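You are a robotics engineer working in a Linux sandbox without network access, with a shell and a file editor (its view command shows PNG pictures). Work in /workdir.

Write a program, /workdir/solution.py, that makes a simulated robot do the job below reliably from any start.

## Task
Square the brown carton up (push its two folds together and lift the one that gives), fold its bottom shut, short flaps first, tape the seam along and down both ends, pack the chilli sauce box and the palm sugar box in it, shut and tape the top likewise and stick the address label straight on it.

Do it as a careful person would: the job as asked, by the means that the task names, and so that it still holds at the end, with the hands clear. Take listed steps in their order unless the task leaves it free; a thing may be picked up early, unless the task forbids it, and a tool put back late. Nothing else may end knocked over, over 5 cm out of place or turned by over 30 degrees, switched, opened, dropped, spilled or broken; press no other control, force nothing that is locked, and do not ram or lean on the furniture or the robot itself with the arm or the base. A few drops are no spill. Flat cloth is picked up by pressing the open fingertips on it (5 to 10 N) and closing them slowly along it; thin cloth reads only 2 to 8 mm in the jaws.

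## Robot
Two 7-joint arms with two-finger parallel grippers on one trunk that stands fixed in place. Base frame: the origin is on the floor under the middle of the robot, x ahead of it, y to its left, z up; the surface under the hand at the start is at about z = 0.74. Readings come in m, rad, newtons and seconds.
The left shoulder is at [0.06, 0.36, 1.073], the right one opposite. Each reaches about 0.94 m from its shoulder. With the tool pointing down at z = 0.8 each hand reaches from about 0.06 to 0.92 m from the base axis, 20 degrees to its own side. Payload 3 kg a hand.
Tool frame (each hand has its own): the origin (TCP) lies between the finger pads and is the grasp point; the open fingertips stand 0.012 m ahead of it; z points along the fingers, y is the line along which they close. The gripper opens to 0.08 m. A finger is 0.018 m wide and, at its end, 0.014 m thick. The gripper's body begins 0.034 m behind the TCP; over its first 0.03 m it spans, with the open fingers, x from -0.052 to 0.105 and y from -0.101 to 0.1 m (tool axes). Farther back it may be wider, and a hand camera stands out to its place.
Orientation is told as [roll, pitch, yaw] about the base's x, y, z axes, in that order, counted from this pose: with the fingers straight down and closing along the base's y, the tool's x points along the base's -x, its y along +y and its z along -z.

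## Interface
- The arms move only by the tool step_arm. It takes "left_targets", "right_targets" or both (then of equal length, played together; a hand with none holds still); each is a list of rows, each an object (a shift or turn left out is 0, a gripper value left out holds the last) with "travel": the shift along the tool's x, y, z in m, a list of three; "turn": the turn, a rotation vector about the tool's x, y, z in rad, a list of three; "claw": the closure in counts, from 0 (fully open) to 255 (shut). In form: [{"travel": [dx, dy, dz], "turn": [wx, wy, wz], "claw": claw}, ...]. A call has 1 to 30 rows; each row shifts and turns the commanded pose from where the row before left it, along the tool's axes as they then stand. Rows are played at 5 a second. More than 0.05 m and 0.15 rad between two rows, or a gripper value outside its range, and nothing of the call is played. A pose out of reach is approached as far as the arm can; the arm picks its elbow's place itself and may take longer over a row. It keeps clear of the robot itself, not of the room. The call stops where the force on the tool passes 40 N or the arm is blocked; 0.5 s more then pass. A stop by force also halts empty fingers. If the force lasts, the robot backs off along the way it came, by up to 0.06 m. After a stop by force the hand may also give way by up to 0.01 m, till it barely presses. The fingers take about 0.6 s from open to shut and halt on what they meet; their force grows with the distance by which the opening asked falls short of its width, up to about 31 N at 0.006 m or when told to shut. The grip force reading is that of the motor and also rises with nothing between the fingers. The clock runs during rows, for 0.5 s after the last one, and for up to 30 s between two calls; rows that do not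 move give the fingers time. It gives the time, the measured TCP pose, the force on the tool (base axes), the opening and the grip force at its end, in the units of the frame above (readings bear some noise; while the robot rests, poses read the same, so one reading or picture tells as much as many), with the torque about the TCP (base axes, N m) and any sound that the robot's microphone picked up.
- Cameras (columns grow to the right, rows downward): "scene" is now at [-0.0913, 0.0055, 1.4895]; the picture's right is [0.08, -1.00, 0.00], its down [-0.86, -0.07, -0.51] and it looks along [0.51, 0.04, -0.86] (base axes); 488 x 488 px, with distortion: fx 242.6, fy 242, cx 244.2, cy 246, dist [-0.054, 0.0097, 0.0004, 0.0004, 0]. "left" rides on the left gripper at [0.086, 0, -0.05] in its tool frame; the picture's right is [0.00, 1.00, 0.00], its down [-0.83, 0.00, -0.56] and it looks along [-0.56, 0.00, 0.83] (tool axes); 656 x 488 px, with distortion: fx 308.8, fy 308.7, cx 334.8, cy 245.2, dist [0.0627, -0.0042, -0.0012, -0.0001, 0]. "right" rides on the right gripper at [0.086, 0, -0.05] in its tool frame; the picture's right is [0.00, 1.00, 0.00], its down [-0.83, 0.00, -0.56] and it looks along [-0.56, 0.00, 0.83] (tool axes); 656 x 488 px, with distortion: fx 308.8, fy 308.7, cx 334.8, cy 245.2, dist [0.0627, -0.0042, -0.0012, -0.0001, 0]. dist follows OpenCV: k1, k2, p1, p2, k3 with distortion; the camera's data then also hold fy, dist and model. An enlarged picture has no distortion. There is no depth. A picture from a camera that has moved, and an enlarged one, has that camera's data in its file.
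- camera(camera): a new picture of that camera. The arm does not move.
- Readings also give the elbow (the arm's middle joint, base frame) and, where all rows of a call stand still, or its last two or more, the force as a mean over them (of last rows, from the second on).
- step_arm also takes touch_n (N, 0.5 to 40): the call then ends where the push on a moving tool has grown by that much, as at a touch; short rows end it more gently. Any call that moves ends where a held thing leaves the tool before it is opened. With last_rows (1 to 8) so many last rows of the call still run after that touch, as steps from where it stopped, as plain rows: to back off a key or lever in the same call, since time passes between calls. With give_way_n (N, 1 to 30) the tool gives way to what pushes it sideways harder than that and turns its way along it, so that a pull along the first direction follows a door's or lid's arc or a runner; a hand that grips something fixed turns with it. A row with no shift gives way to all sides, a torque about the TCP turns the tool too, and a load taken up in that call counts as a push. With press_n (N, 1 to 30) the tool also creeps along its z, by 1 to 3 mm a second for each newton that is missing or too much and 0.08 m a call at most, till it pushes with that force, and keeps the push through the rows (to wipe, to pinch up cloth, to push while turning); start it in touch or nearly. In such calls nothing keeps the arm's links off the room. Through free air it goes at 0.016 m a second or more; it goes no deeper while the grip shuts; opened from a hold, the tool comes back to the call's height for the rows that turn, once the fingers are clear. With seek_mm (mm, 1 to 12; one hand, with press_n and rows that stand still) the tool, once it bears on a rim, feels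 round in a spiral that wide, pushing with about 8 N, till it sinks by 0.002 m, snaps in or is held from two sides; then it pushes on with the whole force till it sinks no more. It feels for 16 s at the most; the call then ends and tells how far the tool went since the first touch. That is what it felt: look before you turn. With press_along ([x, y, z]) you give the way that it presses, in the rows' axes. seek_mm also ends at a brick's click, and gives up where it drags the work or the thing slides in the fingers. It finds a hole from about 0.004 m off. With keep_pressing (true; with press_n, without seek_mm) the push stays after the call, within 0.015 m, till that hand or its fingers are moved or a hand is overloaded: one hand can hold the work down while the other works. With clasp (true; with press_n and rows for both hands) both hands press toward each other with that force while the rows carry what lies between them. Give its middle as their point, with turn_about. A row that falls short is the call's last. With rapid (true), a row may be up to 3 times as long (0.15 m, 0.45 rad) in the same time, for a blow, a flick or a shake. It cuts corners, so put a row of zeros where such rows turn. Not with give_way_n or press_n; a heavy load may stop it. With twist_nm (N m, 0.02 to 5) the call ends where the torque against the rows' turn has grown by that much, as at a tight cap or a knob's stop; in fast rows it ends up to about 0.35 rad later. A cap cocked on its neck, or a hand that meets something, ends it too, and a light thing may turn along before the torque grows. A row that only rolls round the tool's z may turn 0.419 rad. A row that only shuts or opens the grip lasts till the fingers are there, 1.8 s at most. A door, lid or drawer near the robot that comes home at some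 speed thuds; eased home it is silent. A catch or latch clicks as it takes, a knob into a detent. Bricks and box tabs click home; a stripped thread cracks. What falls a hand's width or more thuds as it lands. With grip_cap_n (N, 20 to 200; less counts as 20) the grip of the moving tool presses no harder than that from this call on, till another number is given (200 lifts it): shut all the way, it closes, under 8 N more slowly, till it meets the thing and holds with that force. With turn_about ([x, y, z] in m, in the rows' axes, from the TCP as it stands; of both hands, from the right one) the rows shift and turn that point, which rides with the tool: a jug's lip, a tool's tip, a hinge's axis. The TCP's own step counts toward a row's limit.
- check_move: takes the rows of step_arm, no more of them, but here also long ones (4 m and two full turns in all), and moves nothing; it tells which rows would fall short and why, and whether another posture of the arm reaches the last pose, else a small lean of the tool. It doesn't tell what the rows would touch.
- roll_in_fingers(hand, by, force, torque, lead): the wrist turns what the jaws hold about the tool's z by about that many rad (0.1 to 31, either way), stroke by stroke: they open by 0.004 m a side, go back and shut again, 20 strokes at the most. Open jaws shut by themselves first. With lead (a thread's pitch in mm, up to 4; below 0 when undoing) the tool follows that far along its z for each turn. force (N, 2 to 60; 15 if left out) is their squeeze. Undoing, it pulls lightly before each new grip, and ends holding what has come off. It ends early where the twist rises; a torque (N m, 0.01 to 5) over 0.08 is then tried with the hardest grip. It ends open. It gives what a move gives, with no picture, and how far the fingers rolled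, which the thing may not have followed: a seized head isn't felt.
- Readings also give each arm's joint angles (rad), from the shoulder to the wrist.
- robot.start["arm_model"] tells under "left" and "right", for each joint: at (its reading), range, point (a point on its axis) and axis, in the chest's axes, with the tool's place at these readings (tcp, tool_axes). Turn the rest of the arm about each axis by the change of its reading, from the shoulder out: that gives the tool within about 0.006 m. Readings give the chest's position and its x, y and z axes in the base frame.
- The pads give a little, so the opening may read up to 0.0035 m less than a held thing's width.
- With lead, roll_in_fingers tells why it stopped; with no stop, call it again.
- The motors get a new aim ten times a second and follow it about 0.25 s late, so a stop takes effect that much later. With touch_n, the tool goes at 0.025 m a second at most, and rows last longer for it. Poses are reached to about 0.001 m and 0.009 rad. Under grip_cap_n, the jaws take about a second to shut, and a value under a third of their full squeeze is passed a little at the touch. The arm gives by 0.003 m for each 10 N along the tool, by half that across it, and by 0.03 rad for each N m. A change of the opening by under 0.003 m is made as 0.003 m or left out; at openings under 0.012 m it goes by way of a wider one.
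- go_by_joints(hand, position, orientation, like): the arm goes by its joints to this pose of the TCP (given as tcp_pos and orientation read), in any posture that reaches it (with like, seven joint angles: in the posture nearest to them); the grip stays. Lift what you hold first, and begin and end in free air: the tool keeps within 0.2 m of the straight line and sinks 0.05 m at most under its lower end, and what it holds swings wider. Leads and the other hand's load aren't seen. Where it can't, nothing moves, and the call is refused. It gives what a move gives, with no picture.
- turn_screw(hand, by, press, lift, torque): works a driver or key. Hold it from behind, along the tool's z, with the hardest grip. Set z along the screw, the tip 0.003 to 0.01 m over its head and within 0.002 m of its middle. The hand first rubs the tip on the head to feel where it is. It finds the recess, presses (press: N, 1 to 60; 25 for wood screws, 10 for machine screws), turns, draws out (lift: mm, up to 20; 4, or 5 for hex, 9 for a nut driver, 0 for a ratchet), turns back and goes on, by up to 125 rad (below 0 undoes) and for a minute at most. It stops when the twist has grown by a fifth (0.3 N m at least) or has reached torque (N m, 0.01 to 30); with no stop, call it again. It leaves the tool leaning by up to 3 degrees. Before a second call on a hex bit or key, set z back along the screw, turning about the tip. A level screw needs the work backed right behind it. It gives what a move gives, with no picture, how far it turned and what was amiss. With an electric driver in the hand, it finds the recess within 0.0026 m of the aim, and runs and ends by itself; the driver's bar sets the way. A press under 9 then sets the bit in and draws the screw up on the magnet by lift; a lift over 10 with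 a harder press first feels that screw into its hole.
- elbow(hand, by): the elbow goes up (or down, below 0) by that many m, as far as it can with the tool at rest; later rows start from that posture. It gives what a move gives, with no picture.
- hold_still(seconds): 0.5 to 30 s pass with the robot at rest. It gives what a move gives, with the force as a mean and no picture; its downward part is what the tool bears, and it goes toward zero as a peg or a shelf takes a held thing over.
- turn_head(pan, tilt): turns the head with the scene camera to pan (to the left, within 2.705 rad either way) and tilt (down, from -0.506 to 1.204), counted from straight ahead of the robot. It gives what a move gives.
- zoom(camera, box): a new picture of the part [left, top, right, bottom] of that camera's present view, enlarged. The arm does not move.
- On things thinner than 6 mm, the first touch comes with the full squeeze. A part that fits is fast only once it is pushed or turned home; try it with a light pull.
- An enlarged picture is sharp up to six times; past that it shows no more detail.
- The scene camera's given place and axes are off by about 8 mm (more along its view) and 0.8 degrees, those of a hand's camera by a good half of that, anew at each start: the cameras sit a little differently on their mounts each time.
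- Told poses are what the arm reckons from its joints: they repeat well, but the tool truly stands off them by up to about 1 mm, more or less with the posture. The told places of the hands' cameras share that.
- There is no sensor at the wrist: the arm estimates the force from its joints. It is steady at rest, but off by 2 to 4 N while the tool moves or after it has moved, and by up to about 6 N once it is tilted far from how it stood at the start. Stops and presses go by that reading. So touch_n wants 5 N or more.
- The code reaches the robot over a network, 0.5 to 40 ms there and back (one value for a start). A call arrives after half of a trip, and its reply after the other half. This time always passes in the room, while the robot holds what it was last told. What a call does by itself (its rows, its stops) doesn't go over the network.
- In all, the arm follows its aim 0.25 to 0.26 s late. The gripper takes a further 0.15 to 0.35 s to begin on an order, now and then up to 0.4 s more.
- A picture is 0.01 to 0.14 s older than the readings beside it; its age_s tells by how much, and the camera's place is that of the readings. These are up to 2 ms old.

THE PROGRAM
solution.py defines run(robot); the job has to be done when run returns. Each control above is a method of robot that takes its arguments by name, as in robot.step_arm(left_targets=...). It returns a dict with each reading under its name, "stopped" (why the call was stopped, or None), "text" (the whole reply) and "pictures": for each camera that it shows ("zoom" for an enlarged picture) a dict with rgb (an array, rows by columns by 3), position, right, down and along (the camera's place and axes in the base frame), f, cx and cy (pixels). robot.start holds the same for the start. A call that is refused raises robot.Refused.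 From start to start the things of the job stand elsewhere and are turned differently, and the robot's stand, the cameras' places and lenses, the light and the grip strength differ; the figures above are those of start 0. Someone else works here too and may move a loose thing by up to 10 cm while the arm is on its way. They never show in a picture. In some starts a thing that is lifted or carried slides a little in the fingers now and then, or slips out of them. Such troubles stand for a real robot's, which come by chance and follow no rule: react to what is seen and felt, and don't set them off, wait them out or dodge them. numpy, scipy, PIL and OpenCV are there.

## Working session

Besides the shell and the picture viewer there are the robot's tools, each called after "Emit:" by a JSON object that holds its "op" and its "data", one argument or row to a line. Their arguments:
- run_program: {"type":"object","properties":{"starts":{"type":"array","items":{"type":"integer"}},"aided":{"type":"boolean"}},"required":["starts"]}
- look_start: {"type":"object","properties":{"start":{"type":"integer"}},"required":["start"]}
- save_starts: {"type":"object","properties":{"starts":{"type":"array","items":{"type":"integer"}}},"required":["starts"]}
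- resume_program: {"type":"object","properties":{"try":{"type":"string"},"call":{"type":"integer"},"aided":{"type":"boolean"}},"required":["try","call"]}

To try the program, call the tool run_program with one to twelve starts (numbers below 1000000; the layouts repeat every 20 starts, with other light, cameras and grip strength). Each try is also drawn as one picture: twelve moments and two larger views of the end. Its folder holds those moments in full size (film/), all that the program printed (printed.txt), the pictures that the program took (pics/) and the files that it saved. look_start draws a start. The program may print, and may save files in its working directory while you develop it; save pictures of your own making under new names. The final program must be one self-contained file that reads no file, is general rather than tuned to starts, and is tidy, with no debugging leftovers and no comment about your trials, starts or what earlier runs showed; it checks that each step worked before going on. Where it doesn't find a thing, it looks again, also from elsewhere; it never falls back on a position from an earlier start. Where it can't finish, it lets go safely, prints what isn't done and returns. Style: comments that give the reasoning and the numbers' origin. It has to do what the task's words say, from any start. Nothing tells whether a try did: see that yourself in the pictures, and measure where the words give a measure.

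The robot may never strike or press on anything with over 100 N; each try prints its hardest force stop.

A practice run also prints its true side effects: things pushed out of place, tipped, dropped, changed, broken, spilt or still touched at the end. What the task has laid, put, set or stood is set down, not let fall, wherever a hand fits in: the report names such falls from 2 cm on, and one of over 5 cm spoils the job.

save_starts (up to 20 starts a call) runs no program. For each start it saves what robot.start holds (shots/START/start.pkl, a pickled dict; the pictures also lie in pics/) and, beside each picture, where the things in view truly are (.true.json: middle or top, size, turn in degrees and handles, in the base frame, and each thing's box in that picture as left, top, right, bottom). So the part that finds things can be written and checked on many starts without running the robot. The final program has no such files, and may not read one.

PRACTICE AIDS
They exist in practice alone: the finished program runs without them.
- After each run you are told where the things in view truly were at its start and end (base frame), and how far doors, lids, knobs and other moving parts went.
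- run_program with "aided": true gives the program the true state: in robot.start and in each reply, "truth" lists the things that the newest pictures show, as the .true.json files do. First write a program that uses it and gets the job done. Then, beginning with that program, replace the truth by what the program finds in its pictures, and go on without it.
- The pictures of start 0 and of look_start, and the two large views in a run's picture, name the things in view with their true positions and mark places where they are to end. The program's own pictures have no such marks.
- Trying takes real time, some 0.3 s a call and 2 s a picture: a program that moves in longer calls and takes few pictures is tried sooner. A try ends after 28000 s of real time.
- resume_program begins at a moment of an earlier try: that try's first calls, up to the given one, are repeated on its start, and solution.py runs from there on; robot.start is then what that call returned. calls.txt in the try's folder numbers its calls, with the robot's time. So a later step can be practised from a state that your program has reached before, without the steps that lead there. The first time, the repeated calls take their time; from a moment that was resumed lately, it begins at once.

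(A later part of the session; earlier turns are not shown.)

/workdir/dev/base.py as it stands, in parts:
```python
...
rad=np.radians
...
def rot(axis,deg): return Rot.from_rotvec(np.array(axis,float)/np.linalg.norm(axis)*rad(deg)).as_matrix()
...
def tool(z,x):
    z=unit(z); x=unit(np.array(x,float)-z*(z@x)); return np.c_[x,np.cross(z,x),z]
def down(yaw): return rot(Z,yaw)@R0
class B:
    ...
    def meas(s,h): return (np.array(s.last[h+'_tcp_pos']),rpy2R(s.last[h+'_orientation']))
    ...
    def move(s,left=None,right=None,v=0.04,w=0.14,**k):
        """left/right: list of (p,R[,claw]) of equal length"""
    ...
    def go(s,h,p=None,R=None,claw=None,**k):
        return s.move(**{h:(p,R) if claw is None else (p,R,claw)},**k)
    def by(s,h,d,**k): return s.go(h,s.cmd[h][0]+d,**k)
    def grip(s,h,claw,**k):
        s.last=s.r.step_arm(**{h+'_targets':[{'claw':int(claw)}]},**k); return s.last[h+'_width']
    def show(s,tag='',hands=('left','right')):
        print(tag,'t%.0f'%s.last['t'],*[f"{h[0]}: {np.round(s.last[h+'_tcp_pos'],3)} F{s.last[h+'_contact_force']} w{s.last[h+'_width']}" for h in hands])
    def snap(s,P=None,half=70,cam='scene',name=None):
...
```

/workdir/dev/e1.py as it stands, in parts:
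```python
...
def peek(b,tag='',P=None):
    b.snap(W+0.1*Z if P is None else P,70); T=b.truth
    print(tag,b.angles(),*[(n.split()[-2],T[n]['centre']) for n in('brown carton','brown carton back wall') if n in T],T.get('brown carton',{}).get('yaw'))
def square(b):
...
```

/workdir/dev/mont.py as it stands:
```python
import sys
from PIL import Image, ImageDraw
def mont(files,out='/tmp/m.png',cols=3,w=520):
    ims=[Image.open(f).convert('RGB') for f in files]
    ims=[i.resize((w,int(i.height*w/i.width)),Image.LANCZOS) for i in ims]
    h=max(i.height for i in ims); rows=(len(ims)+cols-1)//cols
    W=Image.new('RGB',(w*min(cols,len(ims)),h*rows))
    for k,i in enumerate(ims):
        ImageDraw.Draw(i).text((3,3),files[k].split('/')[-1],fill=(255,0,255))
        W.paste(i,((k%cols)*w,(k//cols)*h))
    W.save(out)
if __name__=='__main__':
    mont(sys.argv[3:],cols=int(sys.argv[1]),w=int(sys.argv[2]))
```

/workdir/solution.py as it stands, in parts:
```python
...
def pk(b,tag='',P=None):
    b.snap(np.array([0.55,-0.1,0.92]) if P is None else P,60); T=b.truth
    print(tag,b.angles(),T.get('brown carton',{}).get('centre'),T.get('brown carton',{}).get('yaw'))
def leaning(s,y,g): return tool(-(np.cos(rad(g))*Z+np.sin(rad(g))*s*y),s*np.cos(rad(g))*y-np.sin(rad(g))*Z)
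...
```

```bash
cd /workdir; cat > dev/e2.py <<'E'
def flap_way(hinge,inw,R,angs,r=0.06,side=1,ys=(-.014,.014)):
    """side=1: finger on the outer face; -1: on the inner face; R may be a function of the angle"""
    out=[]
    for a in angs:
        rr=r
        if isinstance(a,tuple): a,rr=a
        Ra=R(a) if callable(R) else R
        corners=np.array([[x,y,0.012] for x in(-.009,.009) for y in ys])@Ra.T
        d=np.cos(rad(a))*Z+np.sin(rad(a))*inw; n=side*(np.sin(rad(a))*Z-np.cos(rad(a))*inw)
        w=np.exp(-(corners@n-(corners@n).min())/0.001); k=(corners*w[:,None]).sum(0)/w.sum()
        out.append((hinge+rr*d+0.002*n-k,Ra))
    return out
def pk(b,tag='',P=None):
    b.snap(np.array([0.55,-0.1,0.92]) if P is None else P,60); T=b.truth
    s=' '.join('%s=%.0f'%(''.join(w[:2] for w in n.split()[2:4]),t['now']) for n,t in sorted(T.items()) if 'now' in t and 'carton' in n and (abs(t['now'])>2.5) and 'back wall' not in n and 'right wall' not in n)
    print(tag,s,T.get('brown carton',{}).get('centre'),T.get('brown carton',{}).get('yaw'))
def leaning(s,y,g): return tool(-(np.cos(rad(g))*Z+np.sin(rad(g))*s*y),s*np.cos(rad(g))*y-np.sin(rad(g))*Z)
def edge_way(hinge,inw,R,angs,L=0.086,press=0.002,pt=(0,0,0.012)):
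    return [(hinge+L*(np.cos(rad(a))*Z+np.sin(rad(a))*inw)+(-press+0.002*np.sin(rad(a)))*Z-R@pt,R) for a in angs]
def spread(b,c,to=-80):
    Rl,Rr=leaning(1,Y,15),leaning(-1,Y,15)
    A=[10,0,-20,-40,-60,to]
    wl=flap_way(c+0.087*Y,-Y,Rl,A,side=-1); wr=flap_way(c-0.087*Y,Y,Rr,A,side=-1)
    b.move((c+0.2*Y+0.15*Z,Rl,255),(c-0.2*Y+0.15*Z,Rr,255))
    b.move([(wl[0][0]+0.06*Z,Rl),wl[0]],[(wr[0][0]+0.06*Z,Rr),wr[0]]); b.move(wl,wr,v=0.01)
    b.move([wl[-2],wl[-3],(wl[-3][0]+0.1*Z,None)],[wr[-2],wr[-3],(wr[-3][0]+0.1*Z,None)],v=0.02)
def shorts(b,c):
    b.go('right',c-0.3*Y+0.12*Z,leaning(-1,Y,60),0)
    R=down(-90)
    hinge=c-0.122*X-0.004*Z+0.0*Y
    w=edge_way(hinge,X,R,[0,10,20,30,45,60,75,90,104,90,75,60,50])
    b.move([(w[0][0]+0.06*Z,R),(w[0][0]+0.01*Z,R)]); b.move(w[0],v=0.003); b.show('edge',['left'])
    b.move(w[1:],v=0.008); b.by('left',0.09*Z,v=0.02); pk(b,'near')
    R=rot(Y,-25)@down(-90)
    hinge=c+0.122*X-0.004*Z+0.02*Y
    w=edge_way(hinge,-X,R,[0,10,20,30,45,60,75,90],pt=(0,0.017,0.012))
    b.move([(w[0][0]+0.06*Z,R,191),(w[0][0]+0.01*Z,R)]); b.move(w[0],v=0.003); b.show('edge',['left'])
    b.move(w[1:5],v=0.008); pk(b,45)
    b.move(w[5:],v=0.008); b.show('flat',['left']); pk(b,90)
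E
cat > /tmp/m.py <<'E'
def run(robot):
    b=B(robot)
    robot.turn_head(pan=-0.1,tilt=0.8)
    c=np.array([0.542,-0.101,0.927])
    b.move((c+0.25*Y+0.15*Z,down(0),255),(c-0.25*Y+0.15*Z,down(0),255))
    spread(b,c); pk(b,'spread')
    shorts(b,c)
    b.snap(cam='right')
    A=[-50,-30,-15,0,15,30,40]
    wr=flap_way(c-0.087*Y+0.04*X,Y,leaning(-1,Y,60),A)
    b.move(right=(wr[0][0]-0.04*Y,None))
    for a,r in zip(A,wr):
        if not b.move(right=r,v=0.008): break
        if a>=0: b.show(a); pk(b)
E
cat dev/base.py dev/e2.py /tmp/m.py > solution.py
```

```text
(no output)
```

Emit:
{"op": "resume_program", "data": {
  "try": "019_start1",
  "call": 39,
  "aided": true
}}

```text
start 1: the program ran to its end; ended at 93 s after 34 calls; force stops 0; side effects: kit carton back bottom is still touched; kit carton right bottom is still touched; picture: runs/023_start1/film.png
truly, at the start (base frame, m): brown carton middle [0.568, -0.043, 0.742], turned -82.0 degrees; chilli sauce box middle [0.486, 0.154, 0.775], turned 1.0 degrees; brown carton inside top [0.524, -0.049, 0.828], turned -82.0 degrees; palm sugar box middle [0.529, 0.325, 0.765], turned 56.0 degrees; address label middle [0.673, 0.227, 0.815], turned -98.0 degrees; brown carton back bottom flap middle [0.499, -0.224, 0.752], turned to 0.0 degrees (shut 90.0, open 0.0); brown carton back wall middle [0.592, -0.211, 0.752], turned to 178.0 degrees (shut 90.0, open 0.0); brown carton back top flap middle [0.685, -0.198, 0.752], turned to 0.0 degrees (shut 90.0, open 0.0); brown carton front bottom flap middle [0.476, -0.056, 0.742], turned to 0.0 degrees (shut 90.0, open 0.0); brown carton left bottom flap middle [0.474, -0.02, 0.749], turned to 0.0 degrees (shut 90.0, open 0.0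); brown carton left wall middle [0.564, -0.008, 0.749], turned to 2.0 degrees (shut 90.0, open 0.0); brown carton front top flap middle [0.661, -0.029, 0.742], turned to 0.0 degrees (shut 90.0, open 0.0); brown carton left top flap middle [0.653, 0.005, 0.749], turned to 0.0 degrees (shut 90.0, open 0.0); label feeder middle [0.699, 0.223, 0.777], turned -98.0 degrees; leaflet middle [0.899, -0.094, 0.873], turned -103.0 degrees; red tape gun middle [0.695, -0.485, 0.769], turned 22.0 degrees
truly, at the end (base frame, m): brown carton middle [0.531, 0.004, 0.882], turned -172.0 degrees; chilli sauce box middle [0.485, 0.155, 0.775], turned 2.0 degrees; palm sugar box middle [0.529, 0.325, 0.765], turned 56.0 degrees; address label middle [0.673, 0.227, 0.815], turned -98.0 degrees; brown carton back bottom flap middle [0.542, -0.151, 0.972], turned to 25.1 degrees (shut 90.0, open 0.0); brown carton right bottom flap middle [0.46, -0.095, 0.92], turned to 96.4 degrees (shut 90.0, open 0.0); brown carton back wall middle [0.549, -0.168, 0.883], turned to 92.3 degrees (shut 90.0, open 0.0); brown carton left wall middle [0.66, -0.064, 0.889], turned to 87.7 degrees (shut 90.0, open 0.0); brown carton left bottom flap middle [0.656, -0.065, 0.979], turned to -0.7 degrees (shut 90.0, open 0.0); brown carton front bottom flap middle [0.522, 0.03, 0.967], turned to -37.4 degrees (shut 90.0, open 0.0); brown carton right wall middle [0.42, -0.1, 0.876], turned to 87.7 degrees (shut 90.0, open 0.0); brown carton front top flap middle [0.536, 0.003, 0.789], turned to 1.6 degrees (shut 90.0, open 0.0); brown carton back top flap middle [0.554, -0.168, 0.789], turned to 0.7 degrees (shut 90.0, open 0.0); brown carton left top flap middle [0.665, -0.064, 0.799], turned to 0.0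 degrees (shut 90.0, open 0.0); brown carton right top flap middle [0.424, -0.099, 0.786], turned to 0.2 degrees (shut 90.0, open 0.0); leaflet middle [0.899, -0.094, 0.873], turned -103.0 degrees
truly, parts that move: brown carton back bottom flap turns from 90 (shut) to 0 (open) degrees: 0 at the start, -78.1 to 25.1 on the way, 25.1 at the end; brown carton back wall turns from 90 (shut) to 0 (open) degrees: 178 at the start, 89.1 to 178 on the way, 92.3 at the end; brown carton back top flap turns from 90 (shut) to 0 (open) degrees: 0 at the start, 0 to 1.1 on the way, 0.7 at the end; brown carton front bottom flap turns from 90 (shut) to 0 (open) degrees: 0 at the start, -78 to 0 on the way, -37.4 at the end; brown carton left bottom flap turns from 90 (shut) to 0 (open) degrees: 0 at the start, -0.8 to 0 on the way, -0.7 at the end; brown carton left wall turns from 90 (shut) to 0 (open) degrees: 2 at the start, 2 to 90.9 on the way, 87.7 at the end; brown carton front top flap turns from 90 (shut) to 0 (open) degrees: 0 at the start, 0 to 1.6 on the way, 1.6 at the end; brown carton left top flap turns from 90 (shut) to 0 (open) degrees: 0 at the start, 0 to 0 on the way, 0 at the end
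spread babo=-38 frbo=-38 lewa=90 [0.542, -0.014, 0.876] -180.0
edge t68 l: [ 0.421 -0.101  1.021] F[0.2, -0.2, 5.5] w0.0
near babo=-38 frbo=-38 lewa=87 ribo=52 [0.543, -0.011, 0.876] -179.0
edge t80 l: [ 0.644 -0.082  1.014] F[0.6, 0.7, 8.3] w0.0203
45 babo=-38 frbo=-38 lewa=87 ribo=52 [0.543, -0.011, 0.876] -179.0
flat t84 l: [ 0.558 -0.081  0.927] F[1.1, 0.7, 5.0] w0.02
90 babo=-38 frbo=-37 lewa=88 ribo=96 [0.54, -0.013, 0.876] -179.0
0 t90 l: [ 0.558 -0.08   0.926] F[0.5, 1.3, 4.8] w0.02 r: [ 0.583 -0.206  0.986] F[1.2, -4.9, -0.6] w0.0793
 babo=-6 frbo=-37 lewa=88 ribo=96 [0.54, -0.01, 0.877] -179.0
15 t91 l: [ 0.558 -0.08   0.926] F[1.3, 1.3, 4.0] w0.02 r: [ 0.583 -0.19   0.984] F[1.5, -6.0, 1.7] w0.0793
 babo=9 frbo=-37 lewa=88 ribo=96 [0.54, -0.01, 0.877] -179.0
30 t92 l: [ 0.558 -0.08   0.927] F[-0.6, 1.4, 5.6] w0.02 r: [ 0.583 -0.172  0.986] F[2.4, -6.1, -1.5] w0.0793
 babo=20 frbo=-37 lewa=88 ribo=96 [0.535, -0.003, 0.88] -175.0
40 t93 l: [ 0.558 -0.08   0.927] F[-1.1, 2.5, 6.0] w0.02 r: [ 0.584 -0.159  0.988] F[2.8, -7.3, -1.1] w0.0793
 babo=25 frbo=-37 lewa=88 ribo=96 [0.531, 0.004, 0.882] -172.0
```

```bash
cd /workdir; python - <<'E'
s=open('dev/e2.py').read()
s=s[:s.index('def shorts')]+'''def shorts(b,c):
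    b.go('right',c-0.3*Y+0.12*Z,leaning(-1,Y,60),0)
    R=down(-90)
    for s in(-1,1):
        hinge=c+s*0.122*X-0.004*Z
        w=edge_way(hinge,-s*X,R,[0,10,20,30,45,60,75,90,104,90,75,60,50])
        b.move([(w[0][0]+0.04*Z,R),(w[0][0]+0.01*Z,R)]); b.move(w[0],v=0.003); b.show('edge',['left'])
        b.move(w[1:],v=0.008); b.by('left',0.07*Z,v=0.02); pk(b,'pre')
    R=rot(Y,-23)@down(-90)
    p=c+0.032*X+0.025*Y-0.002*Z; p[2]-=(R@[0,0.02,0.012])[2]
    b.move([(p+0.11*Z,R,128),(p+0.06*Z,R)])
    b.move((p+0.03*Z,R),v=0.006); pk(b,'half')
    b.move((p,R),v=0.006); b.show('flat',['left']); pk(b,90)
'''
open('dev/e2.py','w').write(s)
E
cat dev/base.py dev/e2.py /tmp/m.py > solution.py
```

```text
(no output)
```

Emit:
{"op": "resume_program", "data": {
  "try": "019_start1",
  "call": 39,
  "aided": true
}}

```text
start 1: the program ran to its end; ended at 102 s after 39 calls; force stops 0; side effects: kit carton left bottom is still touched; kit carton back bottom is still touched; kit carton right bottom is still touched; picture: runs/024_start1/film.png
truly, at the start (base frame, m): brown carton middle [0.568, -0.043, 0.742], turned -82.0 degrees; chilli sauce box middle [0.486, 0.154, 0.775], turned 1.0 degrees; brown carton inside top [0.524, -0.049, 0.828], turned -82.0 degrees; palm sugar box middle [0.529, 0.325, 0.765], turned 56.0 degrees; address label middle [0.673, 0.227, 0.815], turned -98.0 degrees; brown carton back bottom flap middle [0.499, -0.224, 0.752], turned to 0.0 degrees (shut 90.0, open 0.0); brown carton back wall middle [0.592, -0.211, 0.752], turned to 178.0 degrees (shut 90.0, open 0.0); brown carton back top flap middle [0.685, -0.198, 0.752], turned to 0.0 degrees (shut 90.0, open 0.0); brown carton front bottom flap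 middle [0.476, -0.056, 0.742], turned to 0.0 degrees (shut 90.0, open 0.0); brown carton left bottom flap middle [0.474, -0.02, 0.749], turned to 0.0 degrees (shut 90.0, open 0.0); brown carton left wall middle [0.564, -0.008, 0.749], turned to 2.0 degrees (shut 90.0, open 0.0); brown carton front top flap middle [0.661, -0.029, 0.742], turned to 0.0 degrees (shut 90.0, open 0.0); brown carton left top flap middle [0.653, 0.005, 0.749], turned to 0.0 degrees (shut 90.0, open 0.0); label feeder middle [0.699, 0.223, 0.777], turned -98.0 degrees; leaflet middle [0.899, -0.094, 0.873], turned -103.0 degrees; red tape gun middle [0.695, -0.485, 0.769], turned 22.0 degrees
truly, at the end (base frame, m): brown carton middle [0.531, -0.001, 0.876], turned -178.0 degrees; chilli sauce box middle [0.485, 0.155, 0.775], turned 2.0 degrees; palm sugar box middle [0.529, 0.325, 0.765], turned 56.0 degrees; address label middle [0.673, 0.227, 0.815], turned -98.0 degrees; brown carton left bottom flap middle [0.61, -0.083, 0.924], turned to 93.6 degrees (shut 90.0, open 0.0); brown carton back bottom flap middle [0.531, -0.151, 0.973], turned to 26.7 degrees (shut 90.0, open 0.0); brown carton left wall middle [0.653, -0.085, 0.88], turned to 88.4 degrees (shut 90.0, open 0.0); brown carton back wall middle [0.531, -0.175, 0.884], turned to 91.6 degrees (shut 90.0, open 0.0); brown carton front bottom flap middle [0.53, 0.029, 0.96], turned to -37.5 degrees (shut 90.0, open 0.0); brown carton right bottom flap middle [0.452, -0.09, 0.925], turned to 93.1 degrees (shut 90.0, open 0.0); brown carton left top flap middle [0.653, -0.089, 0.79], turned to 0.0 degrees (shut 90.0, open 0.0); brown carton front top flap middle [0.531, -0.008, 0.783], turned to 2.4 degrees (shut 90.0, open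 0.0); brown carton right wall middle [0.409, -0.092, 0.88], turned to 88.4 degrees (shut 90.0, open 0.0); brown carton back top flap middle [0.532, -0.179, 0.791], turned to 0.5 degrees (shut 90.0, open 0.0); brown carton right top flap middle [0.409, -0.096, 0.79], turned to 0.2 degrees (shut 90.0, open 0.0); leaflet middle [0.899, -0.094, 0.873], turned -103.0 degrees
truly, parts that move: brown carton back bottom flap turns from 90 (shut) to 0 (open) degrees: 0 at the start, -78.2 to 26.7 on the way, 26.7 at the end; brown carton back wall turns from 90 (shut) to 0 (open) degrees: 178 at the start, 89.1 to 178 on the way, 91.6 at the end; brown carton back top flap turns from 90 (shut) to 0 (open) degrees: 0 at the start, 0 to 0.7 on the way, 0.5 at the end; brown carton front bottom flap turns from 90 (shut) to 0 (open) degrees: 0 at the start, -77.9 to 0 on the way, -37.5 at the end; brown carton left bottom flap turns from 90 (shut) to 0 (open) degrees: 0 at the start, -0.1 to 93.6 on the way, 93.6 at the end; brown carton left wall turns from 90 (shut) to 0 (open) degrees: 2 at the start, 2 to 90.9 on the way, 88.4 at the end; brown carton front top flap turns from 90 (shut) to 0 (open) degrees: 0 at the start, 0 to 2.4 on the way, 2.4 at the end; brown carton left top flap turns from 90 (shut) to 0 (open) degrees: 0 at the start, 0 to 0 on the way, 0 at the end
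spread babo=-38 frbo=-38 lewa=90 [0.541, -0.014, 0.876] -180.0
edge t68 l: [ 0.422 -0.102  1.021] F[-0.4, -0.5, 6.3] w0.0
pre babo=-38 frbo=-38 lewa=88 ribo=52 [0.541, -0.011, 0.876] -179.0
edge t80 l: [ 0.665 -0.101  1.021] F[-0.7, 0.8, 6.0] w0.0
pre babo=-38 frbo=-37 lebo=56 lewa=88 ribo=52 [0.531, -0.013, 0.876] -178.0
half babo=-38 frbo=-37 lebo=62 lewa=88 ribo=67 [0.531, -0.012, 0.876] -178.0
flat t93 l: [ 0.575 -0.076  0.93 ] F[0.5, -0.4, 5.1] w0.04
90 babo=-38 frbo=-38 lebo=89 lewa=88 ribo=89 [0.531, -0.013, 0.876] -178.0
0 t98 l: [ 0.575 -0.075  0.929] F[0.2, 1.1, 4.3] w0.04 r: [ 0.582 -0.206  0.985] F[-0.2, -5.6, 0.0] w0.0796
 babo=-4 frbo=-38 lebo=90 lewa=88 ribo=90 [0.531, -0.012, 0.876] -178.0
15 t100 l: [ 0.575 -0.075  0.928] F[0.1, 0.8, 4.2] w0.04 r: [ 0.582 -0.19   0.985] F[-0.2, -5.9, 0.7] w0.0798
 babo=11 frbo=-38 lebo=90 lewa=88 ribo=90 [0.531, -0.011, 0.876] -178.0
30 t101 l: [ 0.575 -0.075  0.929] F[-0.2, 1.7, 4.2] w0.04 r: [ 0.582 -0.172  0.986] F[-0.2, -5.8, -0.7] w0.0796
 babo=22 frbo=-38 lebo=92 lewa=88 ribo=92 [0.531, -0.008, 0.876] -178.0
40 t102 l: [ 0.575 -0.075  0.929] F[0.7, 1.8, 4.2] w0.04 r: [ 0.583 -0.159  0.987] F[0.4, -6.0, -0.2] w0.0798
 babo=27 frbo=-38 lebo=94 lewa=88 ribo=93 [0.531, -0.001, 0.876] -178.0
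```

```bash
cd /workdir; python - <<'E'
s=open('dev/e2.py').read()
s+='''
def face_way(hinge,inw,steps,xs=(-.009,.009),ys=(-.014,.014)):
    out=[]
    for a,r,R in steps:
        corners=np.array([[x,y,0.012] for x in xs for y in ys])@R.T
        d=np.cos(rad(a))*Z+np.sin(rad(a))*inw; n=np.sin(rad(a))*Z-np.cos(rad(a))*inw
        out.append((hinge+(r-corners.mean(0)@d)*d+(0.002-(corners@n).min())*n,R))
    return out
def longs(b,c):
    L=lambda g:leaning(-1,Y,g)
    h=c-0.087*Y+0.04*X
    w=face_way(h,Y,[(-50,.072,L(60)),(-30,.072,L(60)),(0,.066,L(60)),(20,.059,L(60)),(45,.052,L(60))])
    b.move(right=(w[0][0]-0.04*Y,w[0][1]))
    b.move(right=w,v=0.008); b.show(45); pk(b)
    b.by('left',0.12*Z+0.02*Y,v=0.02); pk(b,'left up')
    b.go('left',c-0.075*X+0.14*Z+0.15*Y,rot(Y,-10)@down(0),64)
    w=face_way(h,Y,[(60,.05,L(55)),(75,.048,L(50)),(90,.047,L(45))])
    b.move(right=w,v=0.008); b.show(90); pk(b)
    R=rot(Y,-10)@down(0); h=c+0.087*Y-0.075*X
    K=[h+0.088*(np.cos(rad(a))*Z-np.sin(rad(a))*Y)+0.002*Y-0.008*Z for a in(-50,-38,-20,0)]
    K+=[h+r*(np.cos(rad(a))*Z-np.sin(rad(a))*Y)+0.002*(np.cos(rad(a))*Y+np.sin(rad(a))*Z) for a,r in((20,.072),(45,.064),(70,.059),(90,.057))]
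    w=[(k-R@[0,0.03,0.012]+0.0015*Z,R) for k in K]
    b.move([(w[0][0]+0.05*Z,R),w[0]],v=0.02)
    b.move(w[1:4],v=0.008); b.show(0); pk(b)
    b.move(w[4:],v=0.008); b.show(90); pk(b)
    b.by('right',0.08*Z-0.08*Y,v=0.02); b.show(); pk(b,'right off')
'''
open('dev/e2.py','w').write(s)
E
cat > /tmp/m.py <<'E'
def run(robot):
    b=B(robot)
    c=np.array([0.535,-0.100,0.927])
    longs(b,c)
E
cat dev/base.py dev/e2.py /tmp/m.py > solution.py; tail -22 runs/024_start1/calls.txt | tr '\n' ';'
```

```text
57 86.0 s step_arm;58 86.9 s step_arm;59 88.2 s step_arm;60 88.2 s zoom;61 89.7 s step_arm;62 91.2 s step_arm;63 91.2 s zoom;64 92.8 s step_arm;65 92.8 s zoom;66 92.8 s camera;67 94.1 s step_arm;68 95.6 s step_arm;69 96.7 s step_arm;70 97.6 s step_arm;71 98.5 s step_arm;72 98.5 s zoom;73 99.5 s step_arm;74 99.5 s zoom;75 100.6 s step_arm;76 100.6 s zoom;77 101.5 s step_arm;78 101.5 s zoom;
```

Emit:
{"op": "resume_program", "data": {
  "try": "024_start1",
  "call": 65,
  "aided": true
}}

```text
start 1: the program ran to its end; ended at 115 s after 16 calls; force stops 0; side effects: kit carton back bottom is still touched; kit carton front bottom is still touched; picture: runs/025_start1/film.png
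truly, at the start (base frame, m): brown carton middle [0.568, -0.043, 0.742], turned -82.0 degrees; chilli sauce box middle [0.486, 0.154, 0.775], turned 1.0 degrees; brown carton inside top [0.524, -0.049, 0.828], turned -82.0 degrees; palm sugar box middle [0.529, 0.325, 0.765], turned 56.0 degrees; address label middle [0.673, 0.227, 0.815], turned -98.0 degrees; brown carton back bottom flap middle [0.499, -0.224, 0.752], turned to 0.0 degrees (shut 90.0, open 0.0); brown carton back wall middle [0.592, -0.211, 0.752], turned to 178.0 degrees (shut 90.0, open 0.0); brown carton back top flap middle [0.685, -0.198, 0.752], turned to 0.0 degrees (shut 90.0, open 0.0); brown carton front bottom flap middle [0.476, -0.056, 0.742], turned to 0.0 degrees (shut 90.0, open 0.0); brown carton left bottom flap middle [0.474, -0.02, 0.749], turned to 0.0 degrees (shut 90.0, open 0.0); brown carton left wall middle [0.564, -0.008, 0.749], turned to 2.0 degrees (shut 90.0, open 0.0); brown carton front top flap middle [0.661, -0.029, 0.742], turned to 0.0 degrees (shut 90.0, open 0.0); brown carton left top flap middle [0.653, 0.005, 0.749], turned to 0.0 degrees (shut 90.0, open 0.0); label feeder middle [0.699, 0.223, 0.777], turned -98.0 degrees; leaflet middle [0.899, -0.094, 0.873], turned -103.0 degrees; red tape gun middle [0.695, -0.485, 0.769], turned 22.0 degrees
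truly, at the end (base frame, m): brown carton middle [0.531, -0.009, 0.876], turned -178.0 degrees; chilli sauce box middle [0.485, 0.155, 0.775], turned 2.0 degrees; brown carton inside top [0.534, -0.095, 0.921], turned -178.0 degrees; palm sugar box middle [0.529, 0.325, 0.765], turned 56.0 degrees; address label middle [0.673, 0.227, 0.815], turned -98.0 degrees; brown carton right bottom flap middle [0.452, -0.1, 0.923], turned to 89.7 degrees (shut 90.0, open 0.0); brown carton back bottom flap middle [0.529, -0.139, 0.929], turned to 87.6 degrees (shut 90.0, open 0.0); brown carton right wall middle [0.409, -0.1, 0.876], turned to 87.7 degrees (shut 90.0, open 0.0); brown carton front bottom flap middle [0.533, -0.052, 0.928], turned to 88.2 degrees (shut 90.0, open 0.0); brown carton back wall middle [0.531, -0.182, 0.876], turned to 92.3 degrees (shut 90.0, open 0.0); brown carton left bottom flap middle [0.61, -0.091, 0.923], turned to 89.7 degrees (shut 90.0, open 0.0); brown carton right top flap middle [0.409, -0.1, 0.786], turned to 0.2 degrees (shut 90.0, open 0.0); brown carton back top flap middle [0.531, -0.183, 0.783], turned to -0.8 degrees (shut 90.0, open 0.0); brown carton front top flap middle [0.531, -0.01, 0.783], turned to 1.3 degrees (shut 90.0, open 0.0); brown carton left wall middle [0.653, -0.091, 0.876], turned to 87.7 degrees (shut 90.0, open 0.0); brown carton left top flap middle [0.653, -0.091, 0.787], turned to 0.0 degrees (shut 90.0, open 0.0)
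truly, parts that move: brown carton back bottom flap turns from 90 (shut) to 0 (open) degrees: 0 at the start, -78.2 to 87.8 on the way, 87.6 at the end; brown carton back wall turns from 90 (shut) to 0 (open) degrees: 178 at the start, 89.1 to 178 on the way, 92.3 at the end; brown carton back top flap turns from 90 (shut) to 0 (open) degrees: 0 at the start, -2.1 to 0.7 on the way, -0.8 at the end; brown carton front bottom flap turns from 90 (shut) to 0 (open) degrees: 0 at the start, -77.9 to 88.2 on the way, 88.2 at the end; brown carton left bottom flap turns from 90 (shut) to 0 (open) degrees: 0 at the start, -0.1 to 89.7 on the way, 89.7 at the end; brown carton left wall turns from 90 (shut) to 0 (open) degrees: 2 at the start, 2 to 90.9 on the way, 87.7 at the end; brown carton front top flap turns from 90 (shut) to 0 (open) degrees: 0 at the start, 0 to 3.6 on the way, 1.3 at the end; brown carton left top flap turns from 90 (shut) to 0 (open) degrees: 0 at the start, 0 to 0 on the way, 0 at the end
45 t99 l: [ 0.575 -0.075  0.929] F[0.8, 0.6, 4.2] w0.04 r: [ 0.574 -0.164  0.976] F[-1.9, -5.2, 6.5] w0.0798
 babo=39 frbo=-38 lebo=89 lewa=88 ribo=90 [0.531, -0.011, 0.876] -178.0
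left up babo=36 frbo=-38 frto=3 lebo=83 lewa=88 ribo=88 [0.531, -0.008, 0.876] -178.0
90 t105 l: [0.459 0.05  1.065] F[1.1, -1.7, 0.0] w0.0601 r: [ 0.575 -0.148  0.948] F[-1.3, -1.9, 9.2] w0.0798
 babo=83 frbo=-38 frto=3 lebo=89 lewa=88 ribo=90 [0.531, -0.008, 0.876] -178.0
0 t110 l: [ 0.458 -0.041  1.018] F[0.7, 2.2, -0.8] w0.0603 r: [ 0.575 -0.149  0.948] F[-1.5, -3.4, 7.4] w0.0798
 babo=84 lebo=89 lewa=88 ribo=90 [0.531, -0.009, 0.877] -178.0
90 t113 l: [ 0.457 -0.102  0.944] F[0.9, 0.2, 8.1] w0.0595 r: [ 0.575 -0.148  0.945] F[0.3, -1.9, 1.5] w0.0796
 babo=88 frbo=88 lebo=90 lewa=88 ribo=90 [0.531, -0.008, 0.876] -178.0
 t115 l: [ 0.457 -0.102  0.944] F[1.1, -0.2, 8.5] w0.0595 r: [ 0.574 -0.229  1.024] F[0.7, -1.5, -0.8] w0.0796
right off babo=88 frbo=88 lebo=90 lewa=88 ribo=90 [0.531, -0.009, 0.876] -178.0
```

```bash
cd /workdir; rm -f /tmp/m.png; python dev/mont.py 3 480 $(ls runs/025_start1/pics/*zoom*.png | tail -6); tail -3 runs/025_start1/calls.txt
```

```text
79 113.1 s zoom
80 114.8 s step_arm
81 114.9 s zoom
```

View /tmp/m.png

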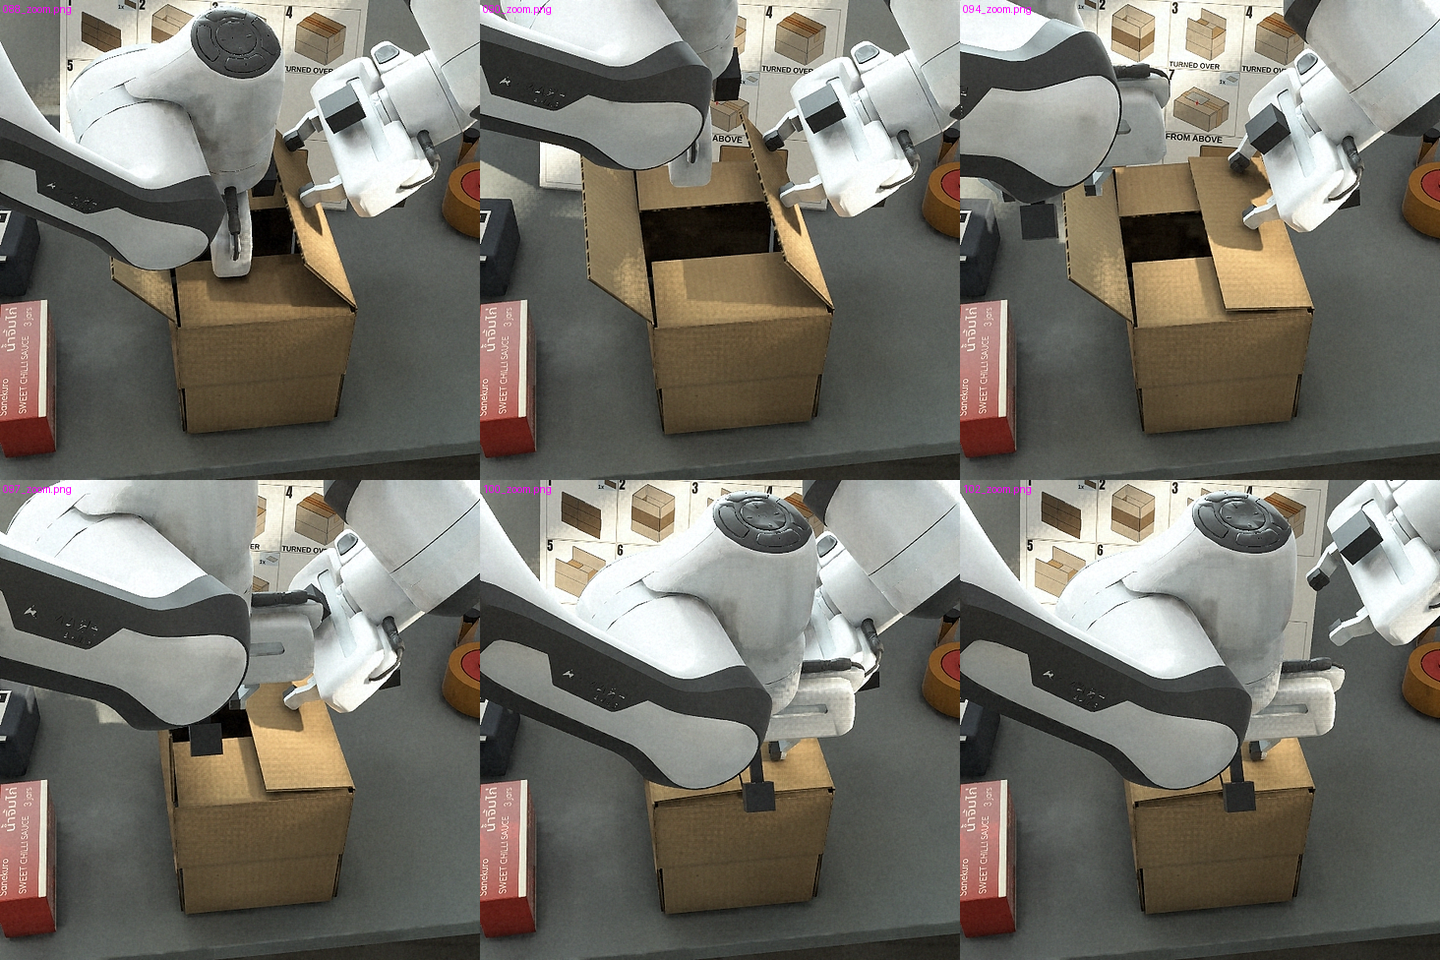

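```bash
cd /workdir; cat > dev/e3.py <<'E'
G=np.array([0.695,-0.485,0.769]); GY=22
GRIP=np.array([-0.042,-0.017,0]); ROLLER=np.array([0.1415,-0.0495,0])
def gun_R(beta): return rot(Y,-beta)@tool(Y,Z)
def in_tool(p): d=p-GRIP; return np.array([-d[0],d[1],-d[2]])
def gun_pose(P,beta): R=gun_R(beta); return (P-R@in_tool(ROLLER),R)
def gk(b,tag='',P=None,half=70):
    p,R=b.meas('right')
    b.snap(p+R@in_tool(np.array([0.05,0,0])) if P is None else P,half); T=b.truth
    g=T.get('red tape gun'); s=''
    if g: 
        s='gun centre in tool %s (nominal %s)'%(np.round(R.T@(g['centre']-p),3),np.round(in_tool(np.zeros(3)),3))
        if 'handles' in g: s+=' handle %s'%np.round(R.T@(g['handles'][0]-p),3)
    print(tag,s,'F',b.last['right_contact_force'],'T',b.last['right_ft_torque'],'w',b.last['right_width'],b.last['right_finger_force'],[n for n in T if 'tape' in n and n!='red tape gun'])
def take_gun(b):
    p=G+rot(Z,GY)@GRIP; R=down(GY)
    b.go('right',np.r_[p[:2],1.0],R,64)
    b.go('right',p+0.05*Z); b.go('right',p,v=0.015)
    b.grip('right',255); b.r.hold_still(seconds=0.5); gk(b,'gripped')
    b.by('right',0.04*Z,v=0.005); gk(b,'lifted')
    b.last=b.r.hold_still(seconds=3); gk(b,'held')
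    b.by('right',0.2*Z,v=0.02); gk(b,'high')
E
cat > /tmp/m.py <<'E'
def run(robot):
    b=B(robot)
    robot.turn_head(pan=-0.35,tilt=0.75)
    take_gun(b)
    c=np.array([0.531,-0.0955,0.931])
    b.go('right',*gun_pose(c+0.18*X-0.2*Y+0.0*Z,0),w=0.08); gk(b,'upright')
    b.go('right',*gun_pose(c+0.18*X-0.2*Y+0.0*Z,60),w=0.08); gk(b,'60')
    b.go('right',*gun_pose(c+0.18*X-0.2*Y+0.0*Z,0),w=0.08); gk(b,'upright')
E
cat dev/base.py dev/e2.py dev/e3.py /tmp/m.py > solution.py
```

```text
(no output)
```

Emit:
{"op": "resume_program", "data": {
  "try": "025_start1",
  "call": 81,
  "aided": true
}}

```text
start 1: the program ran to its end; ended at 145 s after 20 calls; force stops 0; side effects: kit carton back bottom is still touched; kit carton front bottom is still touched; kit tape gun is still touched; picture: runs/026_start1/film.png
truly, at the start (base frame, m): brown carton middle [0.568, -0.043, 0.742], turned -82.0 degrees; chilli sauce box middle [0.486, 0.154, 0.775], turned 1.0 degrees; brown carton inside top [0.524, -0.049, 0.828], turned -82.0 degrees; palm sugar box middle [0.529, 0.325, 0.765], turned 56.0 degrees; address label middle [0.673, 0.227, 0.815], turned -98.0 degrees; brown carton back bottom flap middle [0.499, -0.224, 0.752], turned to 0.0 degrees (shut 90.0, open 0.0); brown carton back wall middle [0.592, -0.211, 0.752], turned to 178.0 degrees (shut 90.0, open 0.0); brown carton back top flap middle [0.685, -0.198, 0.752], turned to 0.0 degrees (shut 90.0, open 0.0); brown carton front bottom flap middle [0.476, -0.056, 0.742], turned to 0.0 degrees (shut 90.0, open 0.0); brown carton left bottom flap middle [0.474, -0.02, 0.749], turned to 0.0 degrees (shut 90.0, open 0.0); brown carton left wall middle [0.564, -0.008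, 0.749], turned to 2.0 degrees (shut 90.0, open 0.0); brown carton front top flap middle [0.661, -0.029, 0.742], turned to 0.0 degrees (shut 90.0, open 0.0); brown carton left top flap middle [0.653, 0.005, 0.749], turned to 0.0 degrees (shut 90.0, open 0.0); label feeder middle [0.699, 0.223, 0.777], turned -98.0 degrees; leaflet middle [0.899, -0.094, 0.873], turned -103.0 degrees; red tape gun middle [0.695, -0.485, 0.769], turned 22.0 degrees
truly, at the end (base frame, m): brown carton middle [0.531, -0.009, 0.876], turned -178.0 degrees; chilli sauce box middle [0.485, 0.155, 0.775], turned 2.0 degrees; brown carton inside top [0.534, -0.096, 0.921], turned -178.0 degrees; palm sugar box middle [0.529, 0.325, 0.765], turned 56.0 degrees; address label middle [0.673, 0.227, 0.815], turned -98.0 degrees; brown carton right bottom flap middle [0.452, -0.1, 0.923], turned to 89.7 degrees (shut 90.0, open 0.0); red tape gun middle [0.762, -0.295, 1.071], turned -47.0 degrees; brown carton right wall middle [0.409, -0.1, 0.876], turned to 87.7 degrees (shut 90.0, open 0.0); brown carton back bottom flap middle [0.529, -0.139, 0.928], turned to 88.2 degrees (shut 90.0, open 0.0); brown carton front bottom flap middle [0.533, -0.052, 0.928], turned to 88.7 degrees (shut 90.0, open 0.0); brown carton back wall middle [0.531, -0.183, 0.876], turned to 92.3 degrees (shut 90.0, open 0.0); brown carton left bottom flap middle [0.61, -0.091, 0.923], turned to 89.7 degrees (shut 90.0, open 0.0); brown carton right top flap middle [0.409, -0.1, 0.786], turned to 0.2 degrees (shut 90.0, open 0.0); brown carton back top flap middle [0.531, -0.183, 0.783], turned to -0.6 degrees (shut 90.0, open 0.0); brown carton left wall middle [0.653, -0.091, 0.876], turned to 87.7 degrees (shut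 90.0, open 0.0); brown carton left top flap middle [0.653, -0.091, 0.787], turned to 0.0 degrees (shut 90.0, open 0.0)
truly, parts that move: brown carton back bottom flap turns from 90 (shut) to 0 (open) degrees: 0 at the start, -37.5 to 88.2 on the way, 88.2 at the end; brown carton back wall turns from 90 (shut) to 0 (open) degrees: 178 at the start, 91.9 to 178 on the way, 92.3 at the end; brown carton back top flap turns from 90 (shut) to 0 (open) degrees: 0 at the start, -2.1 to 0.6 on the way, -0.6 at the end; brown carton front bottom flap turns from 90 (shut) to 0 (open) degrees: 0 at the start, -37.8 to 88.7 on the way, 88.7 at the end; brown carton left bottom flap turns from 90 (shut) to 0 (open) degrees: 0 at the start, 0 to 89.7 on the way, 89.7 at the end; brown carton left wall turns from 90 (shut) to 0 (open) degrees: 2 at the start, 2 to 88.1 on the way, 87.7 at the end; brown carton front top flap turns from 90 (shut) to 0 (open) degrees: 0 at the start, 0 to 1.3 on the way, 1.1 at the end; brown carton left top flap turns from 90 (shut) to 0 (open) degrees: 0 at the start, 0 to 0 on the way, 0 at the end
gripped gun centre in tool [-0.042  0.017  0.001] (nominal [-0.042  0.017 -0.   ]) handle [ 0.051 -0.001  0.001] F [-0.9, 0.5, -0.2] T [0.18, -0.1, 0.12] w 0.0218 34.0 []
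lifted gun centre in tool [-0.043  0.017  0.001] (nominal [-0.042  0.017 -0.   ]) handle [ 0.051 -0.001  0.002] F [-1.5, -0.2, -4.4] T [0.03, -0.08, -0.11] w 0.0218 34.0 []
held gun centre in tool [-0.043  0.017  0.001] (nominal [-0.042  0.017 -0.   ]) handle [ 0.051 -0.001  0.002] F [-1.3, -0.3, -4.3] T [0.04, -0.06, -0.1] w 0.0218 33.3 []
high gun centre in tool [-0.043  0.017  0.001] (nominal [-0.042  0.017 -0.   ]) handle [ 0.05  -0.001  0.001] F [-0.1, 0.0, -4.1] T [0.06, 0.36, -0.03] w 0.0218 33.9 []
upright gun centre in tool [-0.044  0.018  0.   ] (nominal [-0.042  0.017 -0.   ]) handle [0.05  0.001 0.001] F [0.6, -2.9, -5.6] T [0.22, -0.11, 0.06] w 0.0218 34.1 []
60 gun centre in tool [-0.044  0.017  0.   ] (nominal [-0.042  0.017 -0.   ]) handle [ 0.05  -0.001  0.001] F [1.4, -3.9, -5.1] T [0.44, 0.3, 0.28] w 0.0218 34.7 []
upright gun centre in tool [-0.044  0.017  0.001] (nominal [-0.042  0.017 -0.   ]) handle [0.05  0.    0.001] F [0.2, -2.4, -4.9] T [0.27, 0.1, 0.0] w 0.0218 33.8 []
```

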